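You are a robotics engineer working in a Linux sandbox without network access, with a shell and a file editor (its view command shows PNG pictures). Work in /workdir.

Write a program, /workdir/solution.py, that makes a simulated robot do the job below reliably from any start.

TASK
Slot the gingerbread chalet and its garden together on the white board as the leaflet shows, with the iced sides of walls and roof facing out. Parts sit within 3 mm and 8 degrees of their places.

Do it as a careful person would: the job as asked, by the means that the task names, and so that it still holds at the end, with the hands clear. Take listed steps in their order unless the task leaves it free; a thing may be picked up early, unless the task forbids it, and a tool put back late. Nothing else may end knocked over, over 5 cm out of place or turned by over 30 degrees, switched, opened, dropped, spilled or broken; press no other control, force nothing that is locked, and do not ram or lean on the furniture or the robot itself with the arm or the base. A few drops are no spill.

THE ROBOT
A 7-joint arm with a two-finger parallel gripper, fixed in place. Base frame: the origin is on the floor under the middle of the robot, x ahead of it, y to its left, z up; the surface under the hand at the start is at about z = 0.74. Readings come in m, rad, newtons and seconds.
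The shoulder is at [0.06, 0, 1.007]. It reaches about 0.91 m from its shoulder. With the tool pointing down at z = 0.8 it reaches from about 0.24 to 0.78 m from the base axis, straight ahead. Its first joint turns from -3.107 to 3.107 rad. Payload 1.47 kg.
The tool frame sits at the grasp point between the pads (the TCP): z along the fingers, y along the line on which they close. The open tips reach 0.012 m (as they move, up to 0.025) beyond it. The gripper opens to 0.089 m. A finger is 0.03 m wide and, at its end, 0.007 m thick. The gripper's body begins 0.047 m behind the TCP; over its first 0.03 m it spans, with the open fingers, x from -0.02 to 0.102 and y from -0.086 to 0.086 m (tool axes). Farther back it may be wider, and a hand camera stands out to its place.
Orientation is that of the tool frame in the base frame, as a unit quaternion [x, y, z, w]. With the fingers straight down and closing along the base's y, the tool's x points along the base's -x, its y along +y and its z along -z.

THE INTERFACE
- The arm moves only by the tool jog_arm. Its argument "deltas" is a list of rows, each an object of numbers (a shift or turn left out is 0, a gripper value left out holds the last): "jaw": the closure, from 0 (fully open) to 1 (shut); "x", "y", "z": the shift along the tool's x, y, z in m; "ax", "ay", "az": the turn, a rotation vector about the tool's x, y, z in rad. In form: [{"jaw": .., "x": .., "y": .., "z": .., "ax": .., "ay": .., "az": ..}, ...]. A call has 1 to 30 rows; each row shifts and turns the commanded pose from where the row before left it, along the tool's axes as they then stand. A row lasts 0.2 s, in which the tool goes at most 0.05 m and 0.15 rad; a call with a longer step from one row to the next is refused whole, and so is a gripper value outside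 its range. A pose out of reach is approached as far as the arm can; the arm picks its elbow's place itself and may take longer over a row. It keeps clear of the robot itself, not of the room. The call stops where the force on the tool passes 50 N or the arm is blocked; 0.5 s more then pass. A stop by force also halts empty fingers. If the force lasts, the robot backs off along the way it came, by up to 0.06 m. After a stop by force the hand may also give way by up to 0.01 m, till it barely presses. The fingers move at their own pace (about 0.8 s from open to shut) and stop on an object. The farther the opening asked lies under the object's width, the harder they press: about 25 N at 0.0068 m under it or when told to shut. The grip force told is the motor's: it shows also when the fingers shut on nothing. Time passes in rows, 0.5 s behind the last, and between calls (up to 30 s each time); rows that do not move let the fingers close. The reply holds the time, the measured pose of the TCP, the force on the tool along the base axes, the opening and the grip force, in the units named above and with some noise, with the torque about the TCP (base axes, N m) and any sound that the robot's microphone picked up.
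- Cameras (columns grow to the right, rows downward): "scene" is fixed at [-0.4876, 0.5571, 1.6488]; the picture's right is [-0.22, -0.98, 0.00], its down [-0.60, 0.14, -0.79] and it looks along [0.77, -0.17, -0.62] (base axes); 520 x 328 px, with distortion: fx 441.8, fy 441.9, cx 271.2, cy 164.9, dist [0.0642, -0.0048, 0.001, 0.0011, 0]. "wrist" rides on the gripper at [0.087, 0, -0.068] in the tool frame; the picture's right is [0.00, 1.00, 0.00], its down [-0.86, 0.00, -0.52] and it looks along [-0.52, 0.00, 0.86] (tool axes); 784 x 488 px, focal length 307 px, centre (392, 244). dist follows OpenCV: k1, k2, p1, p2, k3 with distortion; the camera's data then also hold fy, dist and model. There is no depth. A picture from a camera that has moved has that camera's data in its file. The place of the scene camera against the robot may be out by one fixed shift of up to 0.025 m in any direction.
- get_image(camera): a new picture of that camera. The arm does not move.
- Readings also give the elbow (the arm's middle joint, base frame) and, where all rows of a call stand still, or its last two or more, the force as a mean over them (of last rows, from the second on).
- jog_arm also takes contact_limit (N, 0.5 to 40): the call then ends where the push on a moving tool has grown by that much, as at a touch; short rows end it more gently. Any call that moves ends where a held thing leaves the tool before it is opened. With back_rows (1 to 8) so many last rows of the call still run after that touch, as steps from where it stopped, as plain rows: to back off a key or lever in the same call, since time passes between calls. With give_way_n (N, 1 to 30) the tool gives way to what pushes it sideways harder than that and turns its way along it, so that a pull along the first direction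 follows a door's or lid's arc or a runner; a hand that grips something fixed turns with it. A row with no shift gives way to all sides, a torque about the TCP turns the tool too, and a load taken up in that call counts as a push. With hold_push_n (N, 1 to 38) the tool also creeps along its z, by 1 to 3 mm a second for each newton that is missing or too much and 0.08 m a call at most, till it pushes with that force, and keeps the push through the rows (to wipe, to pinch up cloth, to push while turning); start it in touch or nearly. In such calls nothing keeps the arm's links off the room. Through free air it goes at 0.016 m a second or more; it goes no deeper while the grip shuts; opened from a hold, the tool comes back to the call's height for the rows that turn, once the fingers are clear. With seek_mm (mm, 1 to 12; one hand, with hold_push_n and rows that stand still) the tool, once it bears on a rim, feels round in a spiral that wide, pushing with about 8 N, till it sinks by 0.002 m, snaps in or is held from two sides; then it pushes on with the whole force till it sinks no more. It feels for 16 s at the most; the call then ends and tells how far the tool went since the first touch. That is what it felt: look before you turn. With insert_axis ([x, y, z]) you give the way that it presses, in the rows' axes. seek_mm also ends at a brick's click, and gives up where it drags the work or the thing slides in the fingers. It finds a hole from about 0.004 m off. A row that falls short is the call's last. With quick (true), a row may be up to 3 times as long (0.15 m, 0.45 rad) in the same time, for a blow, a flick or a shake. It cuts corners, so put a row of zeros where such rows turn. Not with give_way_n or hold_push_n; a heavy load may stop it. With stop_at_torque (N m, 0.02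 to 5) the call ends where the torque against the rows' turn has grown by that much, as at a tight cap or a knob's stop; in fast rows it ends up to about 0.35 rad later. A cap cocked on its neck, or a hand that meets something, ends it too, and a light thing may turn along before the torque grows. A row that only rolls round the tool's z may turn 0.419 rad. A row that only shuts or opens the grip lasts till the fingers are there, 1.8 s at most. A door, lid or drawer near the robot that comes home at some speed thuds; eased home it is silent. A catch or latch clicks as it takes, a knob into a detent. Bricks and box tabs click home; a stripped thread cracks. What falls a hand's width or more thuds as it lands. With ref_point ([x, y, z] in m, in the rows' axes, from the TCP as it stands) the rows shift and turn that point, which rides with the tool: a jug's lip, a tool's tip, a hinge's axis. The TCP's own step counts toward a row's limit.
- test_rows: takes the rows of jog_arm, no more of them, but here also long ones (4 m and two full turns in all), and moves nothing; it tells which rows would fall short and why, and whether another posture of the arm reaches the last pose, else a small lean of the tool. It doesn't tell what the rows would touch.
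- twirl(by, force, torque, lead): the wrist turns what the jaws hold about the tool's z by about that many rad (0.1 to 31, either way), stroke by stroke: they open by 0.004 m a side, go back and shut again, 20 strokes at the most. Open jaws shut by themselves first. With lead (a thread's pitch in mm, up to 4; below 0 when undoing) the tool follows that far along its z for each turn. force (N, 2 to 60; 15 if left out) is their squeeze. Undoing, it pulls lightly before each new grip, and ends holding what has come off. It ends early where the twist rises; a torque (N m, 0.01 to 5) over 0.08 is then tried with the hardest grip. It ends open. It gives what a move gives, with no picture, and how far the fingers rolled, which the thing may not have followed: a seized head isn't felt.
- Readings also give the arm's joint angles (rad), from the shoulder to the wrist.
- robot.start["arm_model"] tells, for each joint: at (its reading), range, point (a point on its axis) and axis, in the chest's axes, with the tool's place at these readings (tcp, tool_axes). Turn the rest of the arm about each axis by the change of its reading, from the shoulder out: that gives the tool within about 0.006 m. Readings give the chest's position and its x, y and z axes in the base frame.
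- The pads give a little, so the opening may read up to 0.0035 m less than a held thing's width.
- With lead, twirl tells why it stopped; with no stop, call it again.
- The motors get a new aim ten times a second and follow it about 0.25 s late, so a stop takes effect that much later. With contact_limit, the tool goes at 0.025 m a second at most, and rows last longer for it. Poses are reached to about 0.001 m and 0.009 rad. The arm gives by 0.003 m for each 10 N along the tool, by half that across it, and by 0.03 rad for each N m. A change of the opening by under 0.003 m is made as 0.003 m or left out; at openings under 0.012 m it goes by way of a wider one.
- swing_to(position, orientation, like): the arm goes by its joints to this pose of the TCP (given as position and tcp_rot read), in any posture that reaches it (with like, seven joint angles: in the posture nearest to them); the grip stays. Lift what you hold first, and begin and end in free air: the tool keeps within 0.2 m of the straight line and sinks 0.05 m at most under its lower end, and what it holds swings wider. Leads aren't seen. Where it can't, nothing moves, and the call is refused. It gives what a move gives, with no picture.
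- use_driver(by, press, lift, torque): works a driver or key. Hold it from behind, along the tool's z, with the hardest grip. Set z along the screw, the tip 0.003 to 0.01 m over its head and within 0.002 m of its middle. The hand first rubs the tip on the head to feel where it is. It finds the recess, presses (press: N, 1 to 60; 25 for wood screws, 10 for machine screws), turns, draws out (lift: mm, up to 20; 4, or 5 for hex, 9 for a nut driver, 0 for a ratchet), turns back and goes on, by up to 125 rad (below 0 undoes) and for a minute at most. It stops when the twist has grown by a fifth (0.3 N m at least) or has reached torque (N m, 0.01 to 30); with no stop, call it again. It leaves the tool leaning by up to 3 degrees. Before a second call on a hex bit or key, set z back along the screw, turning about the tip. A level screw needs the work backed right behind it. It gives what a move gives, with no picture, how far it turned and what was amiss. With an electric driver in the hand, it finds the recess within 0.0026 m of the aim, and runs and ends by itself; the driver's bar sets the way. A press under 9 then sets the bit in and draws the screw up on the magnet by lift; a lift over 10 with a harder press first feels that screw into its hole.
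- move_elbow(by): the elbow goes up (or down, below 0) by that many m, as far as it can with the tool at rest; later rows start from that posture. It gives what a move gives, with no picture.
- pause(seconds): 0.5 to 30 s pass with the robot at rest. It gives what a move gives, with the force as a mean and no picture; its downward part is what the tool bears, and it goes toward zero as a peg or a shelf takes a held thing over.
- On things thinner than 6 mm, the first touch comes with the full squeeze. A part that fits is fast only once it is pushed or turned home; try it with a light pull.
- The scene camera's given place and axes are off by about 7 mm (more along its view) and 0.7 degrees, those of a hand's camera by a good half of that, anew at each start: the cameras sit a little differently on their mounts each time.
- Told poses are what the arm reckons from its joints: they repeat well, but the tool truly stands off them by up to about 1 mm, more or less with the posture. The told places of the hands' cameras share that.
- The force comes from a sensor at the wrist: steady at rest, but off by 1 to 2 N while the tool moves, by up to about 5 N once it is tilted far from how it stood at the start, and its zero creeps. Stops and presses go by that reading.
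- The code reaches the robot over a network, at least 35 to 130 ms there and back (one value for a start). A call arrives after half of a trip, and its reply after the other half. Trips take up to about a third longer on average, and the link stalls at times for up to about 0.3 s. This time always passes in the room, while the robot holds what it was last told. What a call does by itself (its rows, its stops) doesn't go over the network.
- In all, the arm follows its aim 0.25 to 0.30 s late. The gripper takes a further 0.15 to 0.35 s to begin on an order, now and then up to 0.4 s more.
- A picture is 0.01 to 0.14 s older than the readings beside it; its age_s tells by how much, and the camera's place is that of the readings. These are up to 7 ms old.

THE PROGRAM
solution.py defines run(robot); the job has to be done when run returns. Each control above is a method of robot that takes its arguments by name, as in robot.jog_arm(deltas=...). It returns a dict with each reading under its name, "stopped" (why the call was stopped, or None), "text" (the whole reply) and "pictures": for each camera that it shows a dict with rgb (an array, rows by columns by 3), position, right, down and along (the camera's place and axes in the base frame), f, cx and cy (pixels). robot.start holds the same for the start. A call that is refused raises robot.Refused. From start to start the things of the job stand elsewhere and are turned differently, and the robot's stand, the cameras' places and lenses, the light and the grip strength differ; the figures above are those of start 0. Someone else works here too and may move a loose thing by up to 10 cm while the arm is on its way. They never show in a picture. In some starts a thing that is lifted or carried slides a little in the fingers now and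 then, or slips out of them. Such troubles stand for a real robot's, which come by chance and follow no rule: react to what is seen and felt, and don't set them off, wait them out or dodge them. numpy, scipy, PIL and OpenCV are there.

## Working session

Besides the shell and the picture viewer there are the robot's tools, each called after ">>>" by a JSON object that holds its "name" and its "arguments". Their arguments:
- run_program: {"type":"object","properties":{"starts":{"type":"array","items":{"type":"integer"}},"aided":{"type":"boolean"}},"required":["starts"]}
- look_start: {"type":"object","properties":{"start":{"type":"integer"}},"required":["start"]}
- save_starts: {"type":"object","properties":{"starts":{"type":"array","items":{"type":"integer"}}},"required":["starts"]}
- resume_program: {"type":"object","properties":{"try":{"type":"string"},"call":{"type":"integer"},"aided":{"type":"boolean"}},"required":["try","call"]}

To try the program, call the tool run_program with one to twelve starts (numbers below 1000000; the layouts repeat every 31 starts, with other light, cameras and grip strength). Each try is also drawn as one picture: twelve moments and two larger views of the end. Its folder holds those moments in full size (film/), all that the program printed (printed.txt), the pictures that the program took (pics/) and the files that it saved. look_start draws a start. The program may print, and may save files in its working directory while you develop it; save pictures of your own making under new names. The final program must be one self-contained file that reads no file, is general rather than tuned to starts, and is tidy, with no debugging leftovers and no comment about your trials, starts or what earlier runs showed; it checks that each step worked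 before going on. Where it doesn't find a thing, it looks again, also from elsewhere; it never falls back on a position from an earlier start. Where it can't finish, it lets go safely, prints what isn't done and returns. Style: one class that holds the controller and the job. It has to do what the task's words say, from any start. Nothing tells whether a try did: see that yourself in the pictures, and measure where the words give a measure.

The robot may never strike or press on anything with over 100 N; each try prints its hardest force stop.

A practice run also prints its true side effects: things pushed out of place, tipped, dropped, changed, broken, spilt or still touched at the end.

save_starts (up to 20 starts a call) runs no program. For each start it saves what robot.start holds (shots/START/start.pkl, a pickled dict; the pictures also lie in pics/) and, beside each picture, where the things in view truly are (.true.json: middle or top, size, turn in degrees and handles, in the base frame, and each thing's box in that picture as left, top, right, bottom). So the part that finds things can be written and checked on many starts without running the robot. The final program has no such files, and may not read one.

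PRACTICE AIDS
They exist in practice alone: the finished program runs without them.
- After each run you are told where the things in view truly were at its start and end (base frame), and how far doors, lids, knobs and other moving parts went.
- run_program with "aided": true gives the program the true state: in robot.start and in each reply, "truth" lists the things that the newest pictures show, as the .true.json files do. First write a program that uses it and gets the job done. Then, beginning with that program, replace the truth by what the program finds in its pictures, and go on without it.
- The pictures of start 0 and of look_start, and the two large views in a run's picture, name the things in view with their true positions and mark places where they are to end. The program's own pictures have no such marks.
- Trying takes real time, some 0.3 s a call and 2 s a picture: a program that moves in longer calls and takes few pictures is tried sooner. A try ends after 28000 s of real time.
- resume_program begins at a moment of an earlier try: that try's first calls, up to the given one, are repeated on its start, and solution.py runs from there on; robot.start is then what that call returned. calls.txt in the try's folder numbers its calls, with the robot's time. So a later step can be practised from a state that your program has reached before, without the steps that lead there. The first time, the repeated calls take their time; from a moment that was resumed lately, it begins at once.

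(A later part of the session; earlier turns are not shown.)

>>> {"name": "run_program", "arguments": {"starts": [200,201,202,203,204,205,206,207,208,209,210,211], "aided": false}}

```text
start 200: the program ran to its end; ended at 1260 s after 1042 calls; force stops 0; side effects: none; picture: runs/036_start200/film.png
truly, at the start (base frame, m): gingerbread board middle [0.443, 0.076, 0.748], turned -89.0 degrees; gingerbread side wall middle [0.386, 0.325, 0.783], turned -86.0 degrees; gingerbread gable middle [0.476, 0.331, 0.798], turned -86.0 degrees; gingerbread side wall middle [0.431, 0.328, 0.783], turned -86.0 degrees; gingerbread gable middle [0.52, 0.334, 0.798], turned -86.0 degrees; gingerbread roof plank middle [0.304, -0.14, 0.744], turned 2.0 degrees; gingerbread roof plank middle [0.426, -0.139, 0.744], turned 3.0 degrees; gingerbread roof plank middle [0.576, -0.273, 0.744], turned -25.0 degrees; gingerbread roof plank middle [0.492, -0.15, 0.744], turned -1.0 degrees; sugar ridge beam middle [0.667, -0.123, 0.746], turned 1.0 degrees; red-dotted fir half middle [0.61, 0.324, 0.789], turned -82.0 degrees; white-dotted fir half middle [0.619, 0.255, 0.784], turned -82.0 degrees; red-dotted fir half middle [0.628, 0.185, 0.789], turned -82.0 degrees; white-dotted fir half middle [0.638, 0.116, 0.784], turned -82.0 degrees; gingerbread chimney middle [0.261, 0.022, 0.759], turned -140.0 degrees; marzipan toadstool middle [0.293, -0.042, 0.759], turned 89.0 degrees
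truly, at the end (base frame, m): gingerbread board middle [0.443, 0.076, 0.748], turned -89.0 degrees; gingerbread side wall middle [0.467, 0.122, 0.777], turned -178.0 degrees; gingerbread gable middle [0.426, 0.075, 0.802], turned -88.0 degrees; gingerbread side wall middle [0.469, 0.03, 0.777], turned 2.0 degrees; gingerbread gable middle [0.51, 0.077, 0.802], turned 92.0 degrees; gingerbread roof plank middle [0.469, 0.049, 0.834], turned -88.0 degrees; gingerbread roof plank middle [0.469, 0.021, 0.819], turned 92.0 degrees; gingerbread roof plank middle [0.467, 0.103, 0.834], turned -88.0 degrees; gingerbread roof plank middle [0.466, 0.132, 0.819], turned 92.0 degrees; sugar ridge beam middle [0.468, 0.076, 0.845], turned -88.0 degrees; red-dotted fir half middle [0.379, 0.171, 0.783], turned -89.0 degrees; white-dotted fir half middle [0.379, 0.171, 0.788], turned -179.0 degrees; red-dotted fir half middle [0.383, -0.022, 0.783], turned 91.0 degrees; white-dotted fir half middle [0.383, -0.022, 0.788], turned -179.0 degrees; gingerbread chimney middle [0.468, 0.076, 0.862], turned -179.0 degrees; marzipan toadstool middle [0.372, 0.038, 0.766], turned -58.0 degrees
the red_fir slipped out of the fingers
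done

start 201: the program ran to its end; ended at 1966 s after 1510 calls; force stops 0; side effects: none; picture: runs/036_start201/film.png
truly, at the start (base frame, m): gingerbread board middle [0.298, 0.339, 0.748], turned -146.0 degrees; gingerbread side wall middle [0.054, 0.459, 0.783], turned -45.0 degrees; gingerbread gable middle [0.117, 0.523, 0.798], turned -45.0 degrees; gingerbread side wall middle [0.085, 0.491, 0.783], turned -45.0 degrees; gingerbread gable middle [0.149, 0.555, 0.798], turned -45.0 degrees; gingerbread roof plank middle [0.397, 0.078, 0.744], turned 45.0 degrees; gingerbread roof plank middle [0.458, 0.139, 0.744], turned 43.0 degrees; gingerbread roof plank middle [0.501, 0.183, 0.744], turned 38.0 degrees; gingerbread roof plank middle [0.535, 0.279, 0.744], turned 37.0 degrees; sugar ridge beam middle [0.611, 0.351, 0.746], turned -3.0 degrees; red-dotted fir half middle [0.252, 0.675, 0.789], turned -44.0 degrees; white-dotted fir half middle [0.302, 0.626, 0.784], turned -44.0 degrees; red-dotted fir half middle [0.352, 0.577, 0.789], turned -44.0 degrees; white-dotted fir half middle [0.402, 0.528, 0.784], turned -44.0 degrees; gingerbread chimney middle [0.654, 0.257, 0.759], turned -134.0 degrees; marzipan toadstool middle [0.419, 0.142, 0.759], turned 66.0 degrees
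truly, at the end (base frame, m): gingerbread board middle [0.298, 0.338, 0.748], turned -146.0 degrees; gingerbread side wall middle [0.35, 0.343, 0.777], turned 124.0 degrees; gingerbread gable middle [0.289, 0.352, 0.802], turned -146.0 degrees; gingerbread side wall middle [0.274, 0.292, 0.777], turned -56.0 degrees; gingerbread gable middle [0.336, 0.282, 0.802], turned 34.0 degrees; gingerbread roof plank middle [0.335, 0.333, 0.834], turned -146.0 degrees; gingerbread roof plank middle [0.29, 0.302, 0.834], turned -146.0 degrees; gingerbread roof plank middle [0.359, 0.348, 0.819], turned -146.0 degrees; gingerbread roof plank middle [0.266, 0.286, 0.819], turned 34.0 degrees; sugar ridge beam middle [0.313, 0.317, 0.845], turned -146.0 degrees; red-dotted fir half middle [0.182, 0.336, 0.783], turned -146.0 degrees; white-dotted fir half middle [0.344, 0.443, 0.788], turned -57.0 degrees; red-dotted fir half middle [0.344, 0.443, 0.783], turned -147.0 degrees; white-dotted fir half middle [0.183, 0.336, 0.788], turned -56.0 degrees; gingerbread chimney middle [0.313, 0.318, 0.862], turned 34.0 degrees; marzipan toadstool middle [0.228, 0.378, 0.766], turned 75.0 degrees
the chimney is not where it was
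the chimney is not where it was
done

start 202: the program ran to its end; ended at 1331 s after 1101 calls; force stops 0; side effects: none; picture: runs/036_start202/film.png
truly, at the start (base frame, m): gingerbread board middle [0.415, 0.302, 0.748], turned -143.0 degrees; gingerbread side wall middle [0.227, 0.416, 0.783], turned -28.0 degrees; gingerbread gable middle [0.27, 0.496, 0.798], turned -28.0 degrees; gingerbread side wall middle [0.248, 0.456, 0.783], turned -28.0 degrees; gingerbread gable middle [0.291, 0.535, 0.798], turned -28.0 degrees; gingerbread roof plank middle [0.582, -0.029, 0.744], turned -123.0 degrees; gingerbread roof plank middle [0.549, 0.115, 0.744], turned 41.0 degrees; gingerbread roof plank middle [0.748, 0.296, 0.744], turned 67.0 degrees; gingerbread roof plank middle [0.625, 0.222, 0.744], turned 51.0 degrees; sugar ridge beam middle [0.706, 0.242, 0.746], turned 47.0 degrees; red-dotted fir half middle [0.383, 0.622, 0.789], turned -41.0 degrees; white-dotted fir half middle [0.436, 0.577, 0.784], turned -41.0 degrees; red-dotted fir half middle [0.489, 0.531, 0.789], turned -41.0 degrees; white-dotted fir half middle [0.542, 0.485, 0.784], turned -41.0 degrees; gingerbread chimney middle [0.749, 0.292, 0.767], turned 24.0 degrees; marzipan toadstool middle [0.583, 0.195, 0.759], turned 43.0 degrees
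truly, at the end (base frame, m): gingerbread board middle [0.415, 0.302, 0.748], turned -143.0 degrees; gingerbread side wall middle [0.467, 0.31, 0.777], turned 127.0 degrees; gingerbread gable middle [0.455, 0.249, 0.802], turned 37.0 degrees; gingerbread side wall middle [0.393, 0.255, 0.777], turned -53.0 degrees; gingerbread gable middle [0.405, 0.316, 0.802], turned -143.0 degrees; gingerbread roof plank middle [0.451, 0.299, 0.834], turned 37.0 degrees; gingerbread roof plank middle [0.474, 0.316, 0.819], turned -143.0 degrees; gingerbread roof plank middle [0.408, 0.266, 0.834], turned 37.0 degrees; gingerbread roof plank middle [0.385, 0.25, 0.819], turned -143.0 degrees; sugar ridge beam middle [0.43, 0.283, 0.845], turned -143.0 degrees; red-dotted fir half middle [0.3, 0.294, 0.783], turned -143.0 degrees; white-dotted fir half middle [0.3, 0.294, 0.788], turned -53.0 degrees; red-dotted fir half middle [0.455, 0.41, 0.783], turned -143.0 degrees; white-dotted fir half middle [0.455, 0.41, 0.788], turned -53.0 degrees; gingerbread chimney middle [0.43, 0.283, 0.862], turned 127.0 degrees; marzipan toadstool middle [0.343, 0.338, 0.766], turned 168.0 degrees
done

start 203: the program ran to its end; ended at 2590 s after 1929 calls; force stops 0; side effects: none; picture: runs/036_start203/film.png
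truly, at the start (base frame, m): gingerbread board middle [0.329, 0.428, 0.748], turned -45.0 degrees; gingerbread side wall middle [0.085, 0.507, 0.783], turned -46.0 degrees; gingerbread gable middle [0.15, 0.569, 0.798], turned -46.0 degrees; gingerbread side wall middle [0.117, 0.538, 0.783], turned -46.0 degrees; gingerbread gable middle [0.183, 0.6, 0.798], turned -46.0 degrees; gingerbread roof plank middle [0.338, 0.217, 0.744], turned -128.0 degrees; gingerbread roof plank middle [0.447, 0.193, 0.744], turned 42.0 degrees; gingerbread roof plank middle [0.503, 0.245, 0.744], turned 43.0 degrees; gingerbread roof plank middle [0.527, 0.301, 0.744], turned 47.0 degrees; sugar ridge beam middle [0.677, 0.331, 0.746], turned -152.0 degrees; red-dotted fir half middle [0.359, 0.681, 0.789], turned -51.0 degrees; white-dotted fir half middle [0.403, 0.627, 0.784], turned -51.0 degrees; red-dotted fir half middle [0.447, 0.572, 0.789], turned -51.0 degrees; white-dotted fir half middle [0.491, 0.518, 0.784], turned -51.0 degrees; gingerbread chimney middle [0.308, 0.612, 0.759], turned 75.0 degrees; marzipan toadstool middle [0.533, 0.204, 0.767], turned -169.0 degrees
truly, at the end (base frame, m): gingerbread board middle [0.329, 0.428, 0.748], turned -45.0 degrees; gingerbread side wall middle [0.314, 0.479, 0.777], turned -135.0 degrees; gingerbread gable middle [0.316, 0.417, 0.802], turned -45.0 degrees; gingerbread side wall middle [0.379, 0.414, 0.777], turned 45.0 degrees; gingerbread gable middle [0.376, 0.476, 0.802], turned 135.0 degrees; gingerbread roof plank middle [0.327, 0.466, 0.834], turned -45.0 degrees; gingerbread roof plank middle [0.307, 0.486, 0.819], turned -45.0 degrees; gingerbread roof plank middle [0.365, 0.427, 0.834], turned -45.0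 degrees; gingerbread roof plank middle [0.385, 0.407, 0.819], turned 135.0 degrees; sugar ridge beam middle [0.347, 0.446, 0.845], turned 135.0 degrees; red-dotted fir half middle [0.353, 0.315, 0.783], turned -45.0 degrees; white-dotted fir half middle [0.353, 0.315, 0.788], turned -135.0 degrees; red-dotted fir half middle [0.217, 0.453, 0.783], turned -45.0 degrees; white-dotted fir half middle [0.217, 0.453, 0.788], turned -133.0 degrees; gingerbread chimney middle [0.347, 0.446, 0.862], turned 45.0 degrees; marzipan toadstool middle [0.303, 0.351, 0.766], turned -4.0 degrees
the chimney is not where it was
the red_fir slipped out of the fingers
the red_fir slipped out of the fingers
the red_fir slipped out of the fingers
done

start 204: the program ran to its end; ended at 1586 s after 1444 calls; force stops 0; side effects: none; picture: runs/036_start204/film.png
truly, at the start (base frame, m): gingerbread board middle [0.325, 0.299, 0.748], turned -52.0 degrees; gingerbread side wall middle [0.098, 0.424, 0.783], turned -44.0 degrees; gingerbread gable middle [0.161, 0.489, 0.798], turned -44.0 degrees; gingerbread side wall middle [0.129, 0.457, 0.783], turned -44.0 degrees; gingerbread gable middle [0.192, 0.521, 0.798], turned -44.0 degrees; gingerbread roof plank middle [0.45, 0.052, 0.744], turned 43.0 degrees; gingerbread roof plank middle [0.481, 0.098, 0.744], turned 43.0 degrees; gingerbread roof plank middle [0.523, 0.156, 0.744], turned 50.0 degrees; gingerbread roof plank middle [0.683, 0.3, 0.744], turned 39.0 degrees; sugar ridge beam middle [0.588, 0.22, 0.746], turned 10.0 degrees; red-dotted fir half middle [0.284, 0.64, 0.789], turned -47.0 degrees; white-dotted fir half middle [0.332, 0.589, 0.784], turned -47.0 degrees; red-dotted fir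 half middle [0.379, 0.538, 0.789], turned -47.0 degrees; white-dotted fir half middle [0.427, 0.487, 0.784], turned -47.0 degrees; gingerbread chimney middle [0.591, 0.393, 0.759], turned -171.0 degrees; marzipan toadstool middle [0.258, 0.204, 0.759], turned -178.0 degrees
truly, at the end (base frame, m): gingerbread board middle [0.325, 0.299, 0.748], turned -52.0 degrees; gingerbread side wall middle [0.317, 0.35, 0.777], turned -142.0 degrees; gingerbread gable middle [0.312, 0.288, 0.802], turned -52.0 degrees; gingerbread side wall middle [0.373, 0.277, 0.777], turned 38.0 degrees; gingerbread gable middle [0.378, 0.339, 0.802], turned 128.0 degrees; gingerbread roof plank middle [0.329, 0.335, 0.834], turned -52.0 degrees; gingerbread roof plank middle [0.38, 0.27, 0.819], turned 128.0 degrees; gingerbread roof plank middle [0.311, 0.358, 0.819], turned 128.0 degrees; gingerbread roof plank middle [0.362, 0.292, 0.834], turned -52.0 degrees; sugar ridge beam middle [0.345, 0.314, 0.845], turned -53.0 degrees; red-dotted fir half middle [0.335, 0.185, 0.783], turned -52.0 degrees; white-dotted fir half middle [0.216, 0.338, 0.788], turned 38.0 degrees; red-dotted fir half middle [0.217, 0.338, 0.783], turned -52.0 degrees; white-dotted fir half middle [0.335, 0.185, 0.788], turned -142.0 degrees; gingerbread chimney middle [0.346, 0.314, 0.862], turned -143.0 degrees; marzipan toadstool middle [0.29, 0.226, 0.766], turned -142.0 degrees
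the plank does not go in
done

start 205: the program ran to its end; ended at 1576 s after 1301 calls; force stops 0; side effects: none; picture: runs/036_start205/film.png
truly, at the start (base frame, m): gingerbread board middle [0.23, 0.402, 0.748], turned -42.0 degrees; gingerbread side wall middle [0.012, 0.505, 0.783], turned -43.0 degrees; gingerbread gable middle [0.073, 0.57, 0.798], turned -43.0 degrees; gingerbread side wall middle [0.042, 0.538, 0.783], turned -43.0 degrees; gingerbread gable middle [0.104, 0.603, 0.798], turned -43.0 degrees; gingerbread roof plank middle [0.388, 0.097, 0.744], turned 44.0 degrees; gingerbread roof plank middle [0.401, 0.207, 0.744], turned 46.0 degrees; gingerbread roof plank middle [0.418, 0.271, 0.744], turned 46.0 degrees; gingerbread roof plank middle [0.536, 0.323, 0.744], turned 104.0 degrees; sugar ridge beam middle [0.619, 0.406, 0.746], turned 47.0 degrees; red-dotted fir half middle [0.184, 0.677, 0.789], turned -46.0 degrees; white-dotted fir half middle [0.233, 0.627, 0.784], turned -46.0 degrees; red-dotted fir half middle [0.281, 0.577, 0.789], turned -46.0 degrees; white-dotted fir half middle [0.33, 0.527, 0.784], turned -46.0 degrees; gingerbread chimney middle [0.425, 0.573, 0.759], turned -53.0 degrees; marzipan toadstool middle [0.341, 0.192, 0.759], turned 50.0 degrees
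truly, at the end (base frame, m): gingerbread board middle [0.23, 0.402, 0.748], turned -42.0 degrees; gingerbread side wall middle [0.212, 0.452, 0.777], turned -132.0 degrees; gingerbread gable middle [0.219, 0.389, 0.802], turned -42.0 degrees; gingerbread side wall middle [0.281, 0.39, 0.777], turned 48.0 degrees; gingerbread gable middle [0.275, 0.452, 0.802], turned 138.0 degrees; gingerbread roof plank middle [0.267, 0.403, 0.834], turned -42.0 degrees; gingerbread roof plank middle [0.227, 0.439, 0.834], turned 138.0 degrees; gingerbread roof plank middle [0.288, 0.384, 0.819], turned 138.0 degrees; gingerbread roof plank middle [0.205, 0.458, 0.819], turned 138.0 degrees; sugar ridge beam middle [0.247, 0.421, 0.845], turned -42.0 degrees; red-dotted fir half middle [0.26, 0.291, 0.783], turned -42.0 degrees; white-dotted fir half middle [0.117, 0.421, 0.788], turned -132.0 degrees; red-dotted fir half middle [0.117, 0.421, 0.783], turned -42.0 degrees; white-dotted fir half middle [0.261, 0.291, 0.788], turned -132.0 degrees; gingerbread chimney middle [0.247, 0.421, 0.862], turned -44.0 degrees; marzipan toadstool middle [0.209, 0.325, 0.766], turned -140.0 degrees
the plank is not where it was
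done

start 206: the program ran to its end; ended at 1502 s after 1315 calls; force stops 0; side effects: none; picture: runs/036_start206/film.png
truly, at the start (base frame, m): gingerbread board middle [0.334, 0.342, 0.748], turned -43.0 degrees; gingerbread side wall middle [0.088, 0.465, 0.783], turned -56.0 degrees; gingerbread gable middle [0.162, 0.515, 0.798], turned -56.0 degrees; gingerbread side wall middle [0.125, 0.49, 0.783], turned -56.0 degrees; gingerbread gable middle [0.199, 0.541, 0.798], turned -56.0 degrees; gingerbread roof plank middle [0.306, 0.17, 0.744], turned -131.0 degrees; gingerbread roof plank middle [0.443, 0.079, 0.744], turned 24.0 degrees; gingerbread roof plank middle [0.495, 0.185, 0.744], turned 46.0 degrees; gingerbread roof plank middle [0.598, 0.325, 0.744], turned -154.0 degrees; sugar ridge beam middle [0.625, 0.165, 0.746], turned 36.0 degrees; red-dotted fir half middle [0.267, 0.638, 0.789], turned -44.0 degrees; white-dotted fir half middle [0.317, 0.589, 0.784], turned -44.0 degrees; red-dotted fir half middle [0.367, 0.54, 0.789], turned -44.0 degrees; white-dotted fir half middle [0.417, 0.491, 0.784], turned -44.0 degrees; gingerbread chimney middle [0.262, 0.19, 0.767], turned -164.0 degrees; marzipan toadstool middle [0.659, 0.238, 0.759], turned -110.0 degrees
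truly, at the end (base frame, m): gingerbread board middle [0.334, 0.341, 0.748], turned -43.0 degrees; gingerbread side wall middle [0.318, 0.391, 0.777], turned -133.0 degrees; gingerbread gable middle [0.322, 0.329, 0.802], turned -43.0 degrees; gingerbread side wall middle [0.385, 0.328, 0.777], turned 47.0 degrees; gingerbread gable middle [0.379, 0.391, 0.802], turned 137.0 degrees; gingerbread roof plank middle [0.371, 0.341, 0.834], turned -43.0 degrees; gingerbread roof plank middle [0.392, 0.322, 0.819], turned -43.0 degrees; gingerbread roof plank middle [0.31, 0.397, 0.819], turned 137.0 degrees; gingerbread roof plank middle [0.331, 0.378, 0.834], turned -43.0 degrees; sugar ridge beam middle [0.351, 0.36, 0.845], turned -43.0 degrees; red-dotted fir half middle [0.362, 0.229, 0.783], turned -43.0 degrees; white-dotted fir half middle [0.221, 0.363, 0.788], turned 47.0 degrees; red-dotted fir half middle [0.221, 0.363, 0.783], turned -43.0 degrees; white-dotted fir half middle [0.362, 0.229, 0.788], turned -133.0 degrees; gingerbread chimney middle [0.229, 0.461, 0.759], turned 30.0 degrees; marzipan toadstool middle [0.311, 0.265, 0.766], turned -32.0 degrees
the plank slipped out of the fingers
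done

start 207: the program ran to its end; ended at 1658 s after 1397 calls; force stops 0; side effects: none; picture: runs/036_start207/film.png
truly, at the start (base frame, m): gingerbread board middle [0.386, -0.082, 0.748], turned -99.0 degrees; gingerbread side wall middle [0.329, 0.186, 0.783], turned -89.0 degrees; gingerbread gable middle [0.419, 0.187, 0.798], turned -89.0 degrees; gingerbread side wall middle [0.374, 0.187, 0.783], turned -89.0 degrees; gingerbread gable middle [0.464, 0.188, 0.798], turned -89.0 degrees; gingerbread roof plank middle [0.296, -0.309, 0.744], turned -1.0 degrees; gingerbread roof plank middle [0.353, -0.338, 0.744], turned -173.0 degrees; gingerbread roof plank middle [0.434, -0.335, 0.744], turned -3.0 degrees; gingerbread roof plank middle [0.534, -0.311, 0.744], turned 7.0 degrees; sugar ridge beam middle [0.714, -0.362, 0.746], turned 166.0 degrees; red-dotted fir half middle [0.555, 0.172, 0.789], turned -83.0 degrees; white-dotted fir half middle [0.564, 0.103, 0.784], turned -83.0 degrees; red-dotted fir half middle [0.573, 0.033, 0.789], turned -83.0 degrees; white-dotted fir half middle [0.581, -0.036, 0.784], turned -83.0 degrees; gingerbread chimney middle [0.626, -0.258, 0.759], turned 148.0 degrees; marzipan toadstool middle [0.654, 0.056, 0.759], turned 10.0 degrees
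truly, at the end (base frame, m): gingerbread board middle [0.386, -0.081, 0.748], turned -99.0 degrees; gingerbread side wall middle [0.403, -0.13, 0.777], turned -9.0 degrees; gingerbread gable middle [0.452, -0.091, 0.802], turned 81.0 degrees; gingerbread side wall middle [0.418, -0.039, 0.777], turned 171.0 degrees; gingerbread gable middle [0.369, -0.078, 0.802], turned -99.0 degrees; gingerbread roof plank middle [0.406, -0.111, 0.834], turned 81.0 degrees; gingerbread roof plank middle [0.415, -0.058, 0.834], turned -99.0 degrees; gingerbread roof plank middle [0.401, -0.139, 0.819], turned 81.0 degrees; gingerbread roof plank middle [0.419, -0.03, 0.819], turned 81.0 degrees; sugar ridge beam middle [0.411, -0.085, 0.845], turned 81.0 degrees; red-dotted fir half middle [0.34, 0.024, 0.783], turned 81.0 degrees; white-dotted fir half middle [0.34, 0.024, 0.788], turned 171.0 degrees; red-dotted fir half middle [0.31, -0.168, 0.783], turned 81.0 degrees; white-dotted fir half middle [0.31, -0.168, 0.788], turned 171.0 degrees; gingerbread chimney middle [0.412, -0.084, 0.862], turned -9.0 degrees; marzipan toadstool middle [0.309, -0.106, 0.766], turned 46.0 degrees
the beam slipped out of the fingers
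something is in the way
done

start 208: the program ran to its end; ended at 1350 s after 1116 calls; force stops 0; side effects: none; picture: runs/036_start208/film.png
truly, at the start (base frame, m): gingerbread board middle [0.423, 0.063, 0.748], turned -89.0 degrees; gingerbread side wall middle [0.384, 0.328, 0.783], turned -97.0 degrees; gingerbread gable middle [0.473, 0.317, 0.798], turned -97.0 degrees; gingerbread side wall middle [0.429, 0.323, 0.783], turned -97.0 degrees; gingerbread gable middle [0.518, 0.312, 0.798], turned -97.0 degrees; gingerbread roof plank middle [0.307, -0.205, 0.744], turned -7.0 degrees; gingerbread roof plank middle [0.367, -0.165, 0.744], turned 3.0 degrees; gingerbread roof plank middle [0.545, -0.159, 0.744], turned 3.0 degrees; gingerbread roof plank middle [0.465, -0.183, 0.744], turned 1.0 degrees; sugar ridge beam middle [0.632, -0.243, 0.746], turned 33.0 degrees; red-dotted fir half middle [0.638, 0.33, 0.789], turned -91.0 degrees; white-dotted fir half middle [0.636, 0.26, 0.784], turned -91.0 degrees; red-dotted fir half middle [0.635, 0.19, 0.789], turned -91.0 degrees; white-dotted fir half middle [0.633, 0.12, 0.784], turned -91.0 degrees; gingerbread chimney middle [0.411, -0.162, 0.75], turned 102.0 degrees; marzipan toadstool middle [0.652, -0.143, 0.759], turned 16.0 degrees
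truly, at the end (base frame, m): gingerbread board middle [0.423, 0.063, 0.748], turned -89.0 degrees; gingerbread side wall middle [0.447, 0.11, 0.777], turned -179.0 degrees; gingerbread gable middle [0.406, 0.063, 0.802], turned -89.0 degrees; gingerbread side wall middle [0.449, 0.018, 0.777], turned 1.0 degrees; gingerbread gable middle [0.49, 0.065, 0.802], turned 91.0 degrees; gingerbread roof plank middle [0.449, 0.009, 0.819], turned -89.0 degrees; gingerbread roof plank middle [0.449, 0.037, 0.834], turned -89.0 degrees; gingerbread roof plank middle [0.446, 0.12, 0.819], turned 91.0 degrees; gingerbread roof plank middle [0.448, 0.091, 0.834], turned -89.0 degrees; sugar ridge beam middle [0.449, 0.064, 0.845], turned 91.0 degrees; red-dotted fir half middle [0.363, -0.035, 0.783], turned -89.0 degrees; white-dotted fir half middle [0.358, 0.159, 0.788], turned -179.0 degrees; red-dotted fir half middle [0.359, 0.159, 0.783], turned -89.0 degrees; white-dotted fir half middle [0.363, -0.035, 0.788], turned -179.0 degrees; gingerbread chimney middle [0.449, 0.064, 0.862], turned 1.0 degrees; marzipan toadstool middle [0.352, 0.025, 0.766], turned 75.0 degrees
the plank slipped out of the fingers
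the plank slipped out of the fingers
done

start 209: the program ran to its end; ended at 1284 s after 1045 calls; force stops 0; side effects: none; picture: runs/036_start209/film.png
truly, at the start (base frame, m): gingerbread board middle [0.461, 0.373, 0.748], turned -46.0 degrees; gingerbread side wall middle [0.216, 0.475, 0.783], turned -49.0 degrees; gingerbread gable middle [0.284, 0.534, 0.798], turned -49.0 degrees; gingerbread side wall middle [0.25, 0.504, 0.783], turned -49.0 degrees; gingerbread gable middle [0.318, 0.564, 0.798], turned -49.0 degrees; gingerbread roof plank middle [0.598, -0.003, 0.744], turned -143.0 degrees; gingerbread roof plank middle [0.542, 0.15, 0.744], turned 40.0 degrees; gingerbread roof plank middle [0.622, 0.171, 0.744], turned 31.0 degrees; gingerbread roof plank middle [0.683, 0.255, 0.744], turned 40.0 degrees; sugar ridge beam middle [0.77, 0.306, 0.746], turned 79.0 degrees; red-dotted fir half middle [0.419, 0.638, 0.789], turned -45.0 degrees; white-dotted fir half middle [0.468, 0.588, 0.784], turned -45.0 degrees; red-dotted fir half middle [0.518, 0.539, 0.789], turned -45.0 degrees; white-dotted fir half middle [0.567, 0.489, 0.784], turned -45.0 degrees; gingerbread chimney middle [0.443, 0.689, 0.759], turned 62.0 degrees; marzipan toadstool middle [0.382, 0.607, 0.759], turned 85.0 degrees
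truly, at the end (base frame, m): gingerbread board middle [0.461, 0.373, 0.748], turned -46.0 degrees; gingerbread side wall middle [0.511, 0.358, 0.777], turned 44.0 degrees; gingerbread gable middle [0.509, 0.42, 0.802], turned 134.0 degrees; gingerbread side wall middle [0.447, 0.424, 0.777], turned -136.0 degrees; gingerbread gable middle [0.448, 0.362, 0.802], turned -46.0 degrees; gingerbread roof plank middle [0.46, 0.411, 0.834], turned 134.0 degrees; gingerbread roof plank middle [0.497, 0.372, 0.834], turned 134.0 degrees; gingerbread roof plank middle [0.439, 0.431, 0.819], turned -46.0 degrees; gingerbread roof plank middle [0.517, 0.351, 0.819], turned 134.0 degrees; sugar ridge beam middle [0.478, 0.391, 0.845], turned 134.0 degrees; red-dotted fir half middle [0.483, 0.26, 0.783], turned -46.0 degrees; white-dotted fir half middle [0.483, 0.26, 0.788], turned -136.0 degrees; red-dotted fir half middle [0.348, 0.399, 0.783], turned -46.0 degrees; white-dotted fir half middle [0.348, 0.399, 0.788], turned -136.0 degrees; gingerbread chimney middle [0.478, 0.392, 0.862], turned -46.0 degrees; marzipan toadstool middle [0.433, 0.297, 0.766], turned 101.0 degrees
the plank slipped out of the fingers
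done

start 210: the program ran to its end; ended at 1580 s after 1293 calls; force stops 0; side effects: none; picture: runs/036_start210/film.png
truly, at the start (base frame, m): gingerbread board middle [0.377, 0.357, 0.748], turned -46.0 degrees; gingerbread side wall middle [0.179, 0.505, 0.783], turned -49.0 degrees; gingerbread gable middle [0.247, 0.564, 0.798], turned -49.0 degrees; gingerbread side wall middle [0.213, 0.534, 0.783], turned -49.0 degrees; gingerbread gable middle [0.281, 0.594, 0.798], turned -49.0 degrees; gingerbread roof plank middle [0.483, 0.106, 0.744], turned -131.0 degrees; gingerbread roof plank middle [0.546, 0.185, 0.744], turned -119.0 degrees; gingerbread roof plank middle [0.702, 0.332, 0.744], turned -125.0 degrees; gingerbread roof plank middle [0.607, 0.228, 0.744], turned 40.0 degrees; sugar ridge beam middle [0.635, 0.287, 0.746], turned -138.0 degrees; red-dotted fir half middle [0.34, 0.686, 0.789], turned -46.0 degrees; white-dotted fir half middle [0.388, 0.635, 0.784], turned -46.0 degrees; red-dotted fir half middle [0.437, 0.585, 0.789], turned -46.0 degrees; white-dotted fir half middle [0.485, 0.534, 0.784], turned -46.0 degrees; gingerbread chimney middle [0.615, 0.385, 0.759], turned -155.0 degrees; marzipan toadstool middle [0.69, 0.382, 0.759], turned 100.0 degrees
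truly, at the end (base frame, m): gingerbread board middle [0.377, 0.357, 0.748], turned -46.0 degrees; gingerbread side wall middle [0.427, 0.342, 0.777], turned 44.0 degrees; gingerbread gable middle [0.365, 0.345, 0.802], turned -46.0 degrees; gingerbread side wall middle [0.363, 0.408, 0.777], turned -136.0 degrees; gingerbread gable middle [0.426, 0.404, 0.802], turned 134.0 degrees; gingerbread roof plank middle [0.377, 0.394, 0.834], turned 134.0 degrees; gingerbread roof plank middle [0.434, 0.335, 0.819], turned -46.0 degrees; gingerbread roof plank middle [0.415, 0.356, 0.834], turned 134.0 degrees; gingerbread roof plank middle [0.356, 0.414, 0.819], turned -46.0 degrees; sugar ridge beam middle [0.396, 0.375, 0.845], turned 134.0 degrees; red-dotted fir half middle [0.4, 0.244, 0.783], turned -46.0 degrees; white-dotted fir half middle [0.4, 0.244, 0.788], turned -134.0 degrees; red-dotted fir half middle [0.265, 0.384, 0.783], turned -46.0 degrees; white-dotted fir half middle [0.265, 0.384, 0.788], turned -136.0 degrees; gingerbread chimney middle [0.396, 0.375, 0.862], turned -135.0 degrees; marzipan toadstool middle [0.35, 0.281, 0.766], turned 143.0 degrees
the white_fir slipped out of the fingers
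done

start 211: the program ran to its end; ended at 1755 s after 1536 calls; force stops 1, the hardest at 66 N; side effects: none; picture: runs/036_start211/film.png
truly, at the start (base frame, m): gingerbread board middle [0.287, 0.383, 0.748], turned 140.0 degrees; gingerbread side wall middle [0.047, 0.501, 0.783], turned -43.0 degrees; gingerbread gable middle [0.108, 0.567, 0.798], turned -43.0 degrees; gingerbread side wall middle [0.078, 0.534, 0.783], turned -43.0 degrees; gingerbread gable middle [0.139, 0.6, 0.798], turned -43.0 degrees; gingerbread roof plank middle [0.428, 0.129, 0.744], turned 32.0 degrees; gingerbread roof plank middle [0.461, 0.193, 0.744], turned 39.0 degrees; gingerbread roof plank middle [0.49, 0.266, 0.744], turned 49.0 degrees; gingerbread roof plank middle [0.533, 0.314, 0.744], turned 37.0 degrees; sugar ridge beam middle [0.617, 0.389, 0.746], turned -66.0 degrees; red-dotted fir half middle [0.329, 0.673, 0.789], turned -49.0 degrees; white-dotted fir half middle [0.376, 0.62, 0.784], turned -49.0 degrees; red-dotted fir half middle [0.422, 0.568, 0.789], turned -49.0 degrees; white-dotted fir half middle [0.468, 0.515, 0.784], turned -49.0 degrees; gingerbread chimney middle [0.36, 0.72, 0.75], turned 43.0 degrees; marzipan toadstool middle [0.463, 0.388, 0.759], turned 91.0 degrees
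truly, at the end (base frame, m): gingerbread board middle [0.287, 0.383, 0.748], turned 140.0 degrees; gingerbread side wall middle [0.236, 0.394, 0.777], turned -130.0 degrees; gingerbread gable middle [0.298, 0.396, 0.802], turned 140.0 degrees; gingerbread side wall middle [0.306, 0.334, 0.777], turned 50.0 degrees; gingerbread gable middle [0.244, 0.332, 0.802], turned -40.0 degrees; gingerbread roof plank middle [0.229, 0.4, 0.819], turned -40.0 degrees; gingerbread roof plank middle [0.292, 0.347, 0.834], turned -40.0 degrees; gingerbread roof plank middle [0.251, 0.382, 0.834], turned -40.0 degrees; gingerbread roof plank middle [0.314, 0.329, 0.819], turned -40.0 degrees; sugar ridge beam middle [0.272, 0.364, 0.845], turned -40.0 degrees; red-dotted fir half middle [0.253, 0.493, 0.783], turned 140.0 degrees; white-dotted fir half middle [0.342, 0.659, 0.779], turned 131.0 degrees; red-dotted fir half middle [0.401, 0.368, 0.783], turned 140.0 degrees; white-dotted fir half middle [0.401, 0.368, 0.788], turned 51.0 degrees; gingerbread chimney middle [0.272, 0.364, 0.862], turned 50.0 degrees; marzipan toadstool middle [0.463, 0.388, 0.759], turned 91.0 degrees
the plank slipped out of the fingers
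the chimney slipped out of the fingers
the white_fir does not go in
something is in the way
something is in the way
something is in the way
something is in the way
something is in the way
something is in the way
not done: white-dotted fir halves, toadstool
```

```bash
cd /workdir; cp -r src src_ctx10a; ls runs/036_start206 runs/036_start206/film; ls runs/036_start206/pics | wc -l; head -5 runs/036_start206/calls.txt; cat src/40_job.py | grep -v '#DEV$' | head -c 28000
```

```text
runs/036_start206:
calls.txt
film
film.png
pics
printed.txt
solution.py

runs/036_start206/film:
00_0s.png
01_37s.png
02_124s.png
03_174s.png
04_242s.png
05_370s.png
06_508s.png
07_771s.png
08_901s.png
09_1055s.png
10_1298s.png
11_1502s.png
272
1 1.0 s jog_arm
2 2.3 s swing_to
3 3.6 s swing_to
4 4.8 s swing_to
5 6.1 s swing_to

    # ------------------------------------------------------------------ handling

    def clasp(self, part, width):
        """Closes on a part just hard enough to carry it, since all the parts are soft.

        The fingers land a little differently each time, so they try again rather than ask for more."""
        way, iced = HANDLING[part.kind], part.kind in ICED
        weak, least = 0, 0.75 * min(way.width, width)
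        for _ in range(24):
            self.set_jaw(width - way.pinch)
            if self.squeeze > 7:
                width += 0.2 * MM
            elif self.squeeze > (2.6 if iced and weak < 7 else 1.9):
                return
            elif self.squeeze < 0.7 and width > way.width + MM:
                width -= MM
            else:
                weak += 1
                width -= 0.3 * MM * (weak > (9 if iced else 1))
            self.set_jaw(width + 2 * ROOM)
            if width < least:
                break
        raise Astray(part)

    def check_hold(self):
        if self.held is not None and (self.squeeze < 0.8 or self.reply["stopped"]):
            self.rest()
            if self.squeeze < 0.8:
                raise Trouble(f"the {self.held.kind} slipped out of the fingers")

    def overlap(self, part, M, axis):
        """How far the hand at this pose has to go along the axis to be past the part."""
        return (cloud([part]) @ axis).max() - (hand_corners(M, self.opening) @ axis).min()

    def pick(self, take):
        """Takes a part after measuring it from above and again from close by."""
        part, axis = take.part, take.axis
        goal = part.pose @ inv(take.grip)
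        self.mind_posture()
        self.set_jaw(take.width + 2 * ROOM)
        over = self.overlap(part, goal, axis) + 0.02
        over, out = (max(over, SLANT), SLANT) if axis[2] < 0.95 else (over, 0.018)
        self.travel(shifted(goal, axis * over))
        views = []
        for close in (False, True):
            views.append(self.look())
            if not self.track(part, views if part.kind in SMALL else views[-1:]) and (close or axis[2] > 0.95):
                raise Astray(part)
            goal = part.pose @ inv(take.grip)
            self.descend(shifted(goal, axis * 3 * MM) if close else within_reach(shifted(goal, axis * over)), part)
        if self.creep(goal, -axis, 1.5) > 0.5 * MM:
            self.move(shifted(self.aim, axis * 1.5 * MM))
        self.clasp(part, take.width)
        self.grip = squared(inv(self.tool) @ part.pose, part.kind)
        self.origin = thing_of(part.kind, part.pose, part.base, part.base and inv(part.base.pose) @ part.pose)
        if part.kind in LONG and not self.fallen(part):
            self.vacant.append(part.pose)
        self.held, self.held_width, part.base, part.seat = part, take.width, None, None
        if not self.move(within_reach(shifted(self.aim, axis * out)), step=0.004, limit=5):
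            self.check_hold()
            raise Trouble(f"the {part.kind} does not come free")
        self.check_hold()

    def insert(self, plan):
        """Feels the held part into its seat, a little to one side or another if it stays on the rim."""
        part, way = self.held, HANDLING[self.held.kind]

        def above(height):
            return lifted(frame, height) @ plan.turn @ inv(self.grip)

        def measure(first=False):
            self.check_hold()
            view = self.look()
            self.measure_grip(view, first)
            found = self.measure_seat(view, part.kind, plan.base, plan.seat)
            return found

        frame, rim = plan.base.pose @ plan.seat, way.entry
        self.travel(above(rim + 0.025))
        frame = measure(first=True)
        self.descend(above(rim + 0.018))
        grip = self.grip
        for nudge in NUDGES:
            frame = measure()
            axis, across = frame[:3, 2], self.tool[:3, 1]
            frame = shifted(frame, nudge @ [np.cross(axis, across), across])
            self.descend(above(rim + 0.004))
            self.creep(above(plan.short - 2.5 * MM), -axis, *((1.0, 2 * MM) if part.kind in SMALL else (1.6, 3.5 * MM)))
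            frame = measure()
            height = apply(inv(frame), part.pose[:3, 3])[2]
            if height < max(way.guided, plan.short + 0.7 * MM):
                return axis
            rim = min(way.entry, height + 0.003)
            self.move(shifted(self.aim, axis * (rim + 0.008 - height)), step=0.004)
            if norm(rotvec(inv(grip) @ self.grip)) > 0.2:
                break
        raise Trouble(f"the {part.kind} does not go in")

    def release(self, axis):
        """Opens the fingers a little and draws them back; a plank first slides down between them."""
        part, width = self.held, max(self.held_width, self.opening)
        for room in (1.5 * MM, 7 * MM)[part.kind != "plank":]:
            self.set_jaw(width + room)
        self.held = None
        self.move(within_reach(shifted(self.aim, axis * max(0.05, self.overlap(part, self.tool, axis) + 0.012))),
                  step=0.01, settle=1)

    def press(self, part, frame, height):
        """Pushes a part down its seat with the closed fingertips; returns how high it felt in the end."""
        self.set_jaw(0.0)
        axis, top = frame[:3, 2], lifted(frame, part.shape.points[:, 2].max() + tip_length(0.0))
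        goals = [top @ pose(R=downward(turn) @ rot(0, pitch, 0)) for turn in (0, PI) for pitch in (0, -0.2, 0.2)]
        goal = min(goals, key=lambda M: strain(M) + norm(rotvec(inv(self.tool) @ M)))
        start = shifted(goal, axis * (height + 0.004))
        self.travel(shifted(start, axis * 0.02))
        self.descend(shifted(start, axis * 0.02))
        self.descend(start)
        felt = self.creep(shifted(goal, -axis * 4.5 * MM), -axis, 2.5) - 4.5 * MM
        self.move(within_reach(shifted(self.aim, axis * 0.04)), step=0.01, settle=1)
        return felt

    def secure(self, part):
        """Checks that a part which was let go is down in its seat, and presses it down if in doubt."""
        view = self.look()
        frame = self.measure_seat(view, part.kind, part.base, part.seat)
        if self.sits(part, frame, [view], 0.72, 1.8 * MM):
            return
        way = HANDLING[part.kind]
        height = max(way.guided, way.short) + 3 * MM
        for _ in range(3):
            height = self.press(part, frame, height)
            if -4 * MM < height < 1.5 * MM:
                return
            if height < 0:
                break
        part.base, part.seat, part.pose = None, None, lifted(frame, max(height, 0.0))
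        if height < 0 or part.kind in SMALL or part.kind in LONG:
            raise Astray(part)
        raise Trouble(f"the {part.kind} sticks above its seat")

    def place(self, plan):
        part = self.held
        self.release(self.insert(plan))
        part.pose = plan.base.pose @ plan.seat @ plan.turn
        if part.kind in SMALL and plan.base is not self.board:
            self.relocate(part)
        else:
            part.base, part.seat = plan.base, plan.seat @ plan.turn
            self.secure(part)

    def set_down(self, M):
        """Lowers the held part onto the table at this pose and lets it go."""
        part, goal = self.held, M @ inv(self.grip)
        self.travel(goal)
        self.descend(shifted(goal, UP * 0.02))
        self.creep(shifted(goal, -UP * 3 * MM), -UP, 0.5)
        self.release(UP)
        part.pose = M

    def put_back(self):
        """Returns the held part to its slot, or lays it on a free spot if it was loose."""
        part, origin = self.held, self.origin
        if origin.base is not None:
            return self.place(Record(base=origin.base, seat=origin.seat, turn=np.eye(4), short=0.0))
        lying = resting(part.kind, np.eye(3) if part.kind in LONG else origin.pose[:3, :3]).pose
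        places = [origin.pose] + [spot @ lying for spot in self.spots(part)] * int(part.kind in RESTS)
        self.set_down(min(places, key=lambda M: self.room_to_lay(part, M, [M @ inv(self.grip)], self.opening)))

    def drag(self, part):
        """Slides a lying part, with the closed fingertips on its top, to where it is easier to take."""
        shift = self.plan_drag(part)
        if shift is None:
            return False
        self.mind_posture()
        self.set_jaw(0.0)
        for measured in (False, True):
            touch = self.fingering(part, shift)
            if touch is None:
                raise Trouble(f"the {part.kind} is out of reach")
            self.travel(lifted(touch, -SLANT))
            self.descend(lifted(touch, -SLANT))
            if not measured and not self.track(part, [self.look()]):
                raise Astray(part)
        self.descend(lifted(shifted(touch, UP * 4 * MM), -6 * MM))
        self.descend(shifted(touch, UP * 5 * MM))
        count = int(np.ceil(norm(shift) / 0.02))
        for _ in range(count):
            self.creep(shifted(self.aim, UP * -14 * MM), -UP, 2.5)
            self.move(shifted(self.aim, shift / count), step=0.005)
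            part.pose = shifted(part.pose, shift / count)
            if not self.move(shifted(self.aim, UP * 2 * MM)):
                break
        self.move(within_reach(shifted(self.aim, UP * 0.05)), step=0.02)
        self.relocate(part)
        return True

    def stop_over(self, part, anyway=False):
        """Lifts a part out to a free spot, where it can be taken properly."""
        plan = self.plan_stopover(part, anyway)
        if plan:
            self.pick(plan[0])
            self.set_down(plan[1])
            self.relocate(part)
        return plan is not None

    def turn_over(self, plank):
        """Lays a plank that is face down on a free spot, face up."""
        plan = self.plan_turnover(plank) if plank.face_down else None
        if plan:
            take, spot = plan
            path = turning_path(spot)
            self.pick(take)
            self.travel(path[0])
            self.descend(shifted(path[0], UP * 0.01))
            self.move(*path, step=0.005, turn=0.04, limit=8)
            self.release(UP)
            plank.pose = spot
            self.relocate(plank)
        return plan is not None

    def park(self, part):
        """Stands a loose part in a free slot of a rack."""
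        plan = self.plan_parking(part)
        if plan:
            self.carry(plan)
        return plan is not None

    def move_aside(self, part):
        return (part.kind in SMALL and self.park(part)) or self.stop_over(part, anyway=True)

    # ------------------------------------------------------------------ the job

    def steps_left(self):
        """The steps of the leaflet that are not done, each with its seats that are still empty."""
        for name, kind, seats in STEPS:
            taken = [t.seat[:3, 3] for t in self.things if t.kind == kind and t.base and t.base is self.board]
            empty = [place for place in seats if all(norm(place[:3, 3] - other) > MM for other in taken)]
            if empty:
                yield Record(name=name, kind=kind, seats=empty)

    def open_seats(self, kind):
        """The seats that parts of this kind are to fill next."""
        return next((step.seats for step in self.steps_left() if step.kind == kind), [])

    def fallen(self, part):
        """Whether a big part is neither in a rack nor flat and face up on the table."""
        if part.kind in LONG:
            return part.face_down or part.pose[2, 3] > self.table + 3 * MM
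        return part.base is None and part.kind not in SMALL

    def carry(self, plan):
        """Takes a part to its seat; it stays in the hand if the base has to be found again."""
        self.pick(plan.take)
        try:
            self.place(plan)
        except Astray as astray:
            if self.held is None or astray.thing is not plan.base:
                raise
            self.relocate(plan.base)
            self.place(plan)

    def advance(self, kind):
        """Puts a part of this kind on its seat, or makes way for that; a fallen part comes first."""
        parts = [t for t in self.things if t.kind == kind and t.base is not self.board]
        if self.lost_house() or not parts:
            self.sweep()
            if self.lost_house() or not any(t.kind == kind and t.base is not self.board for t in self.things):
                raise Lost("board" if self.lost_house() else kind)
            return
        if kind == "plank" and any(self.park(small) for place in self.open_seats(kind)
                                   for small in self.small_ones_by(thing_of(kind, self.board.pose @ place), 0.035)):
            return
        parts = [part for part in parts if self.fallen(part)] or parts
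        plan = cheapest(self.plan_onward(part) for part in parts
                        if self.fallen(part) or not self.small_ones_by(part, 3 * MM))
        remedies = [(remedy, small) for part in parts if not self.fallen(part)
                    for small in self.small_ones_by(part, 0.04) for remedy in (self.park, self.stop_over)]
        for part in parts:
            flat = kind in LONG and not self.fallen(part)
            ways = (self.drag, self.stop_over) if flat else (self.turn_over, self.stop_over, self.drag)
            remedies += [(remedy, part) for remedy in ways if part.base is None]
        if plan is None:
            remedies += [(self.move_aside, other) for part in parts for other in self.neighbours(part)]
        if (plan is None or plan.cost > 11) and any(remedy(part) for remedy, part in remedies):
            return
        if plan is None:
            raise Astray(parts[0])
        self.carry(plan)

    def recover(self, trouble):
        """Empties the hand after a step that went wrong and looks for what is no longer where it was."""
        print(trouble)
        self.rest()
        part = self.held
        if part is not None and self.squeeze > 0.8:
            self.put_back()
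            for doubtful in () if isinstance(trouble, Astray) else self.inspect():
                self.mend(doubtful)
        elif part is not None:
            self.held = None
            self.back_off()
            self.relocate(part)
        else:
            self.back_off()
        if isinstance(trouble, Astray):
            self.relocate(trouble.thing)

    def back_off(self):
        """Draws the empty fingers back along themselves, and shuts them far enough to leave the camera a free view."""
        if self.tool[2, 3] < self.table + 0.2:
            self.move(within_reach(self.aim @ pose(-0.04 * UP)), step=0.01)
        self.move(within_reach(shifted(self.aim, UP * max(0.0, self.safe_height(self.aim) - self.aim[2, 3]))))
        self.set_jaw(0.012)

    def persist(self, action, finished):
        """Repeats an action until the work is finished, recovering from what goes wrong; False if it never is."""
        troubles, trouble = 0, None
        for _ in range(20):
            try:
                if trouble is not None:
                    self.recover(trouble)
                trouble = None
                if finished():
                    return True
                action()
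            except (Trouble, self.robot.Refused) as raised:
                troubles, trouble = troubles + (4 if isinstance(raised, Lost) else 1), raised
                if troubles > 6:
                    print(trouble)
                    break
        return False

    def next_step(self):
        return next((step.name for step in self.steps_left()), None)

    def assemble(self):
        """Takes the steps in their order, going back to one that came undone; True once all are done."""
        for _ in range(3 * len(STEPS)):
            step = next(self.steps_left(), None)
            if step is None or not self.persist(lambda: self.advance(step.kind), lambda: self.next_step() != step.name):
                break
        return self.next_step() is None

    def inspect(self):
        """Looks at the finished chalet from all sides; returns the parts that do not show in their seats."""
        views = self.close_views(apply(self.board.pose, [0, -0.01, 0.04]))
        self.track(self.board, views)
        return [part for part in self.group(self.board)[:-1] if part.kind not in ICED
                and not self.sits(part, self.board.pose @ part.seat, views, 0.55, 3.5 * MM)]

    def mend(self, part):
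        """Looks again, from above, at a part that did not show in its seat, and sees to it."""
        self.set_jaw(0.012)
        self.look_at(middle(part), 0.17, PI, 0.0)
        self.secure(part)

    def finish(self):
        """Checks the finished work and mends it; True if all is well in the end."""
        doubtful = []
        if not self.persist(lambda: doubtful.append(self.inspect()), lambda: bool(doubtful)):
            return False
        parts = doubtful[0]
        return self.persist(lambda: self.mend(parts.pop()), lambda: not parts) and self.assemble()

    def let_go(self):
        """Lays down what is still held and lifts the hand clear."""
        with contextlib.suppress(Trouble, self.robot.Refused):
            if self.held is not None:
                self.put_back()
        with contextlib.suppress(Trouble, self.robot.Refused):
            if self.held is not None:
                self.creep(shifted(self.aim, UP * (self.table - self.aim[2, 3])), -UP, 1.0)
                self.release(UP)
            self.back_off()

    def build(self):
        self.take_posture()
        self.set_jaw(0.012)
        done = self.persist(self.survey, lambda: self.surveyed) and self.assemble() and self.finish()
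        self.let_go()
        print("done" if done else "not done: " + (", ".join(step.name for step in self.steps_left()) or "final check"))



def run(robot):
    ChaletBuilder(robot).build()
```

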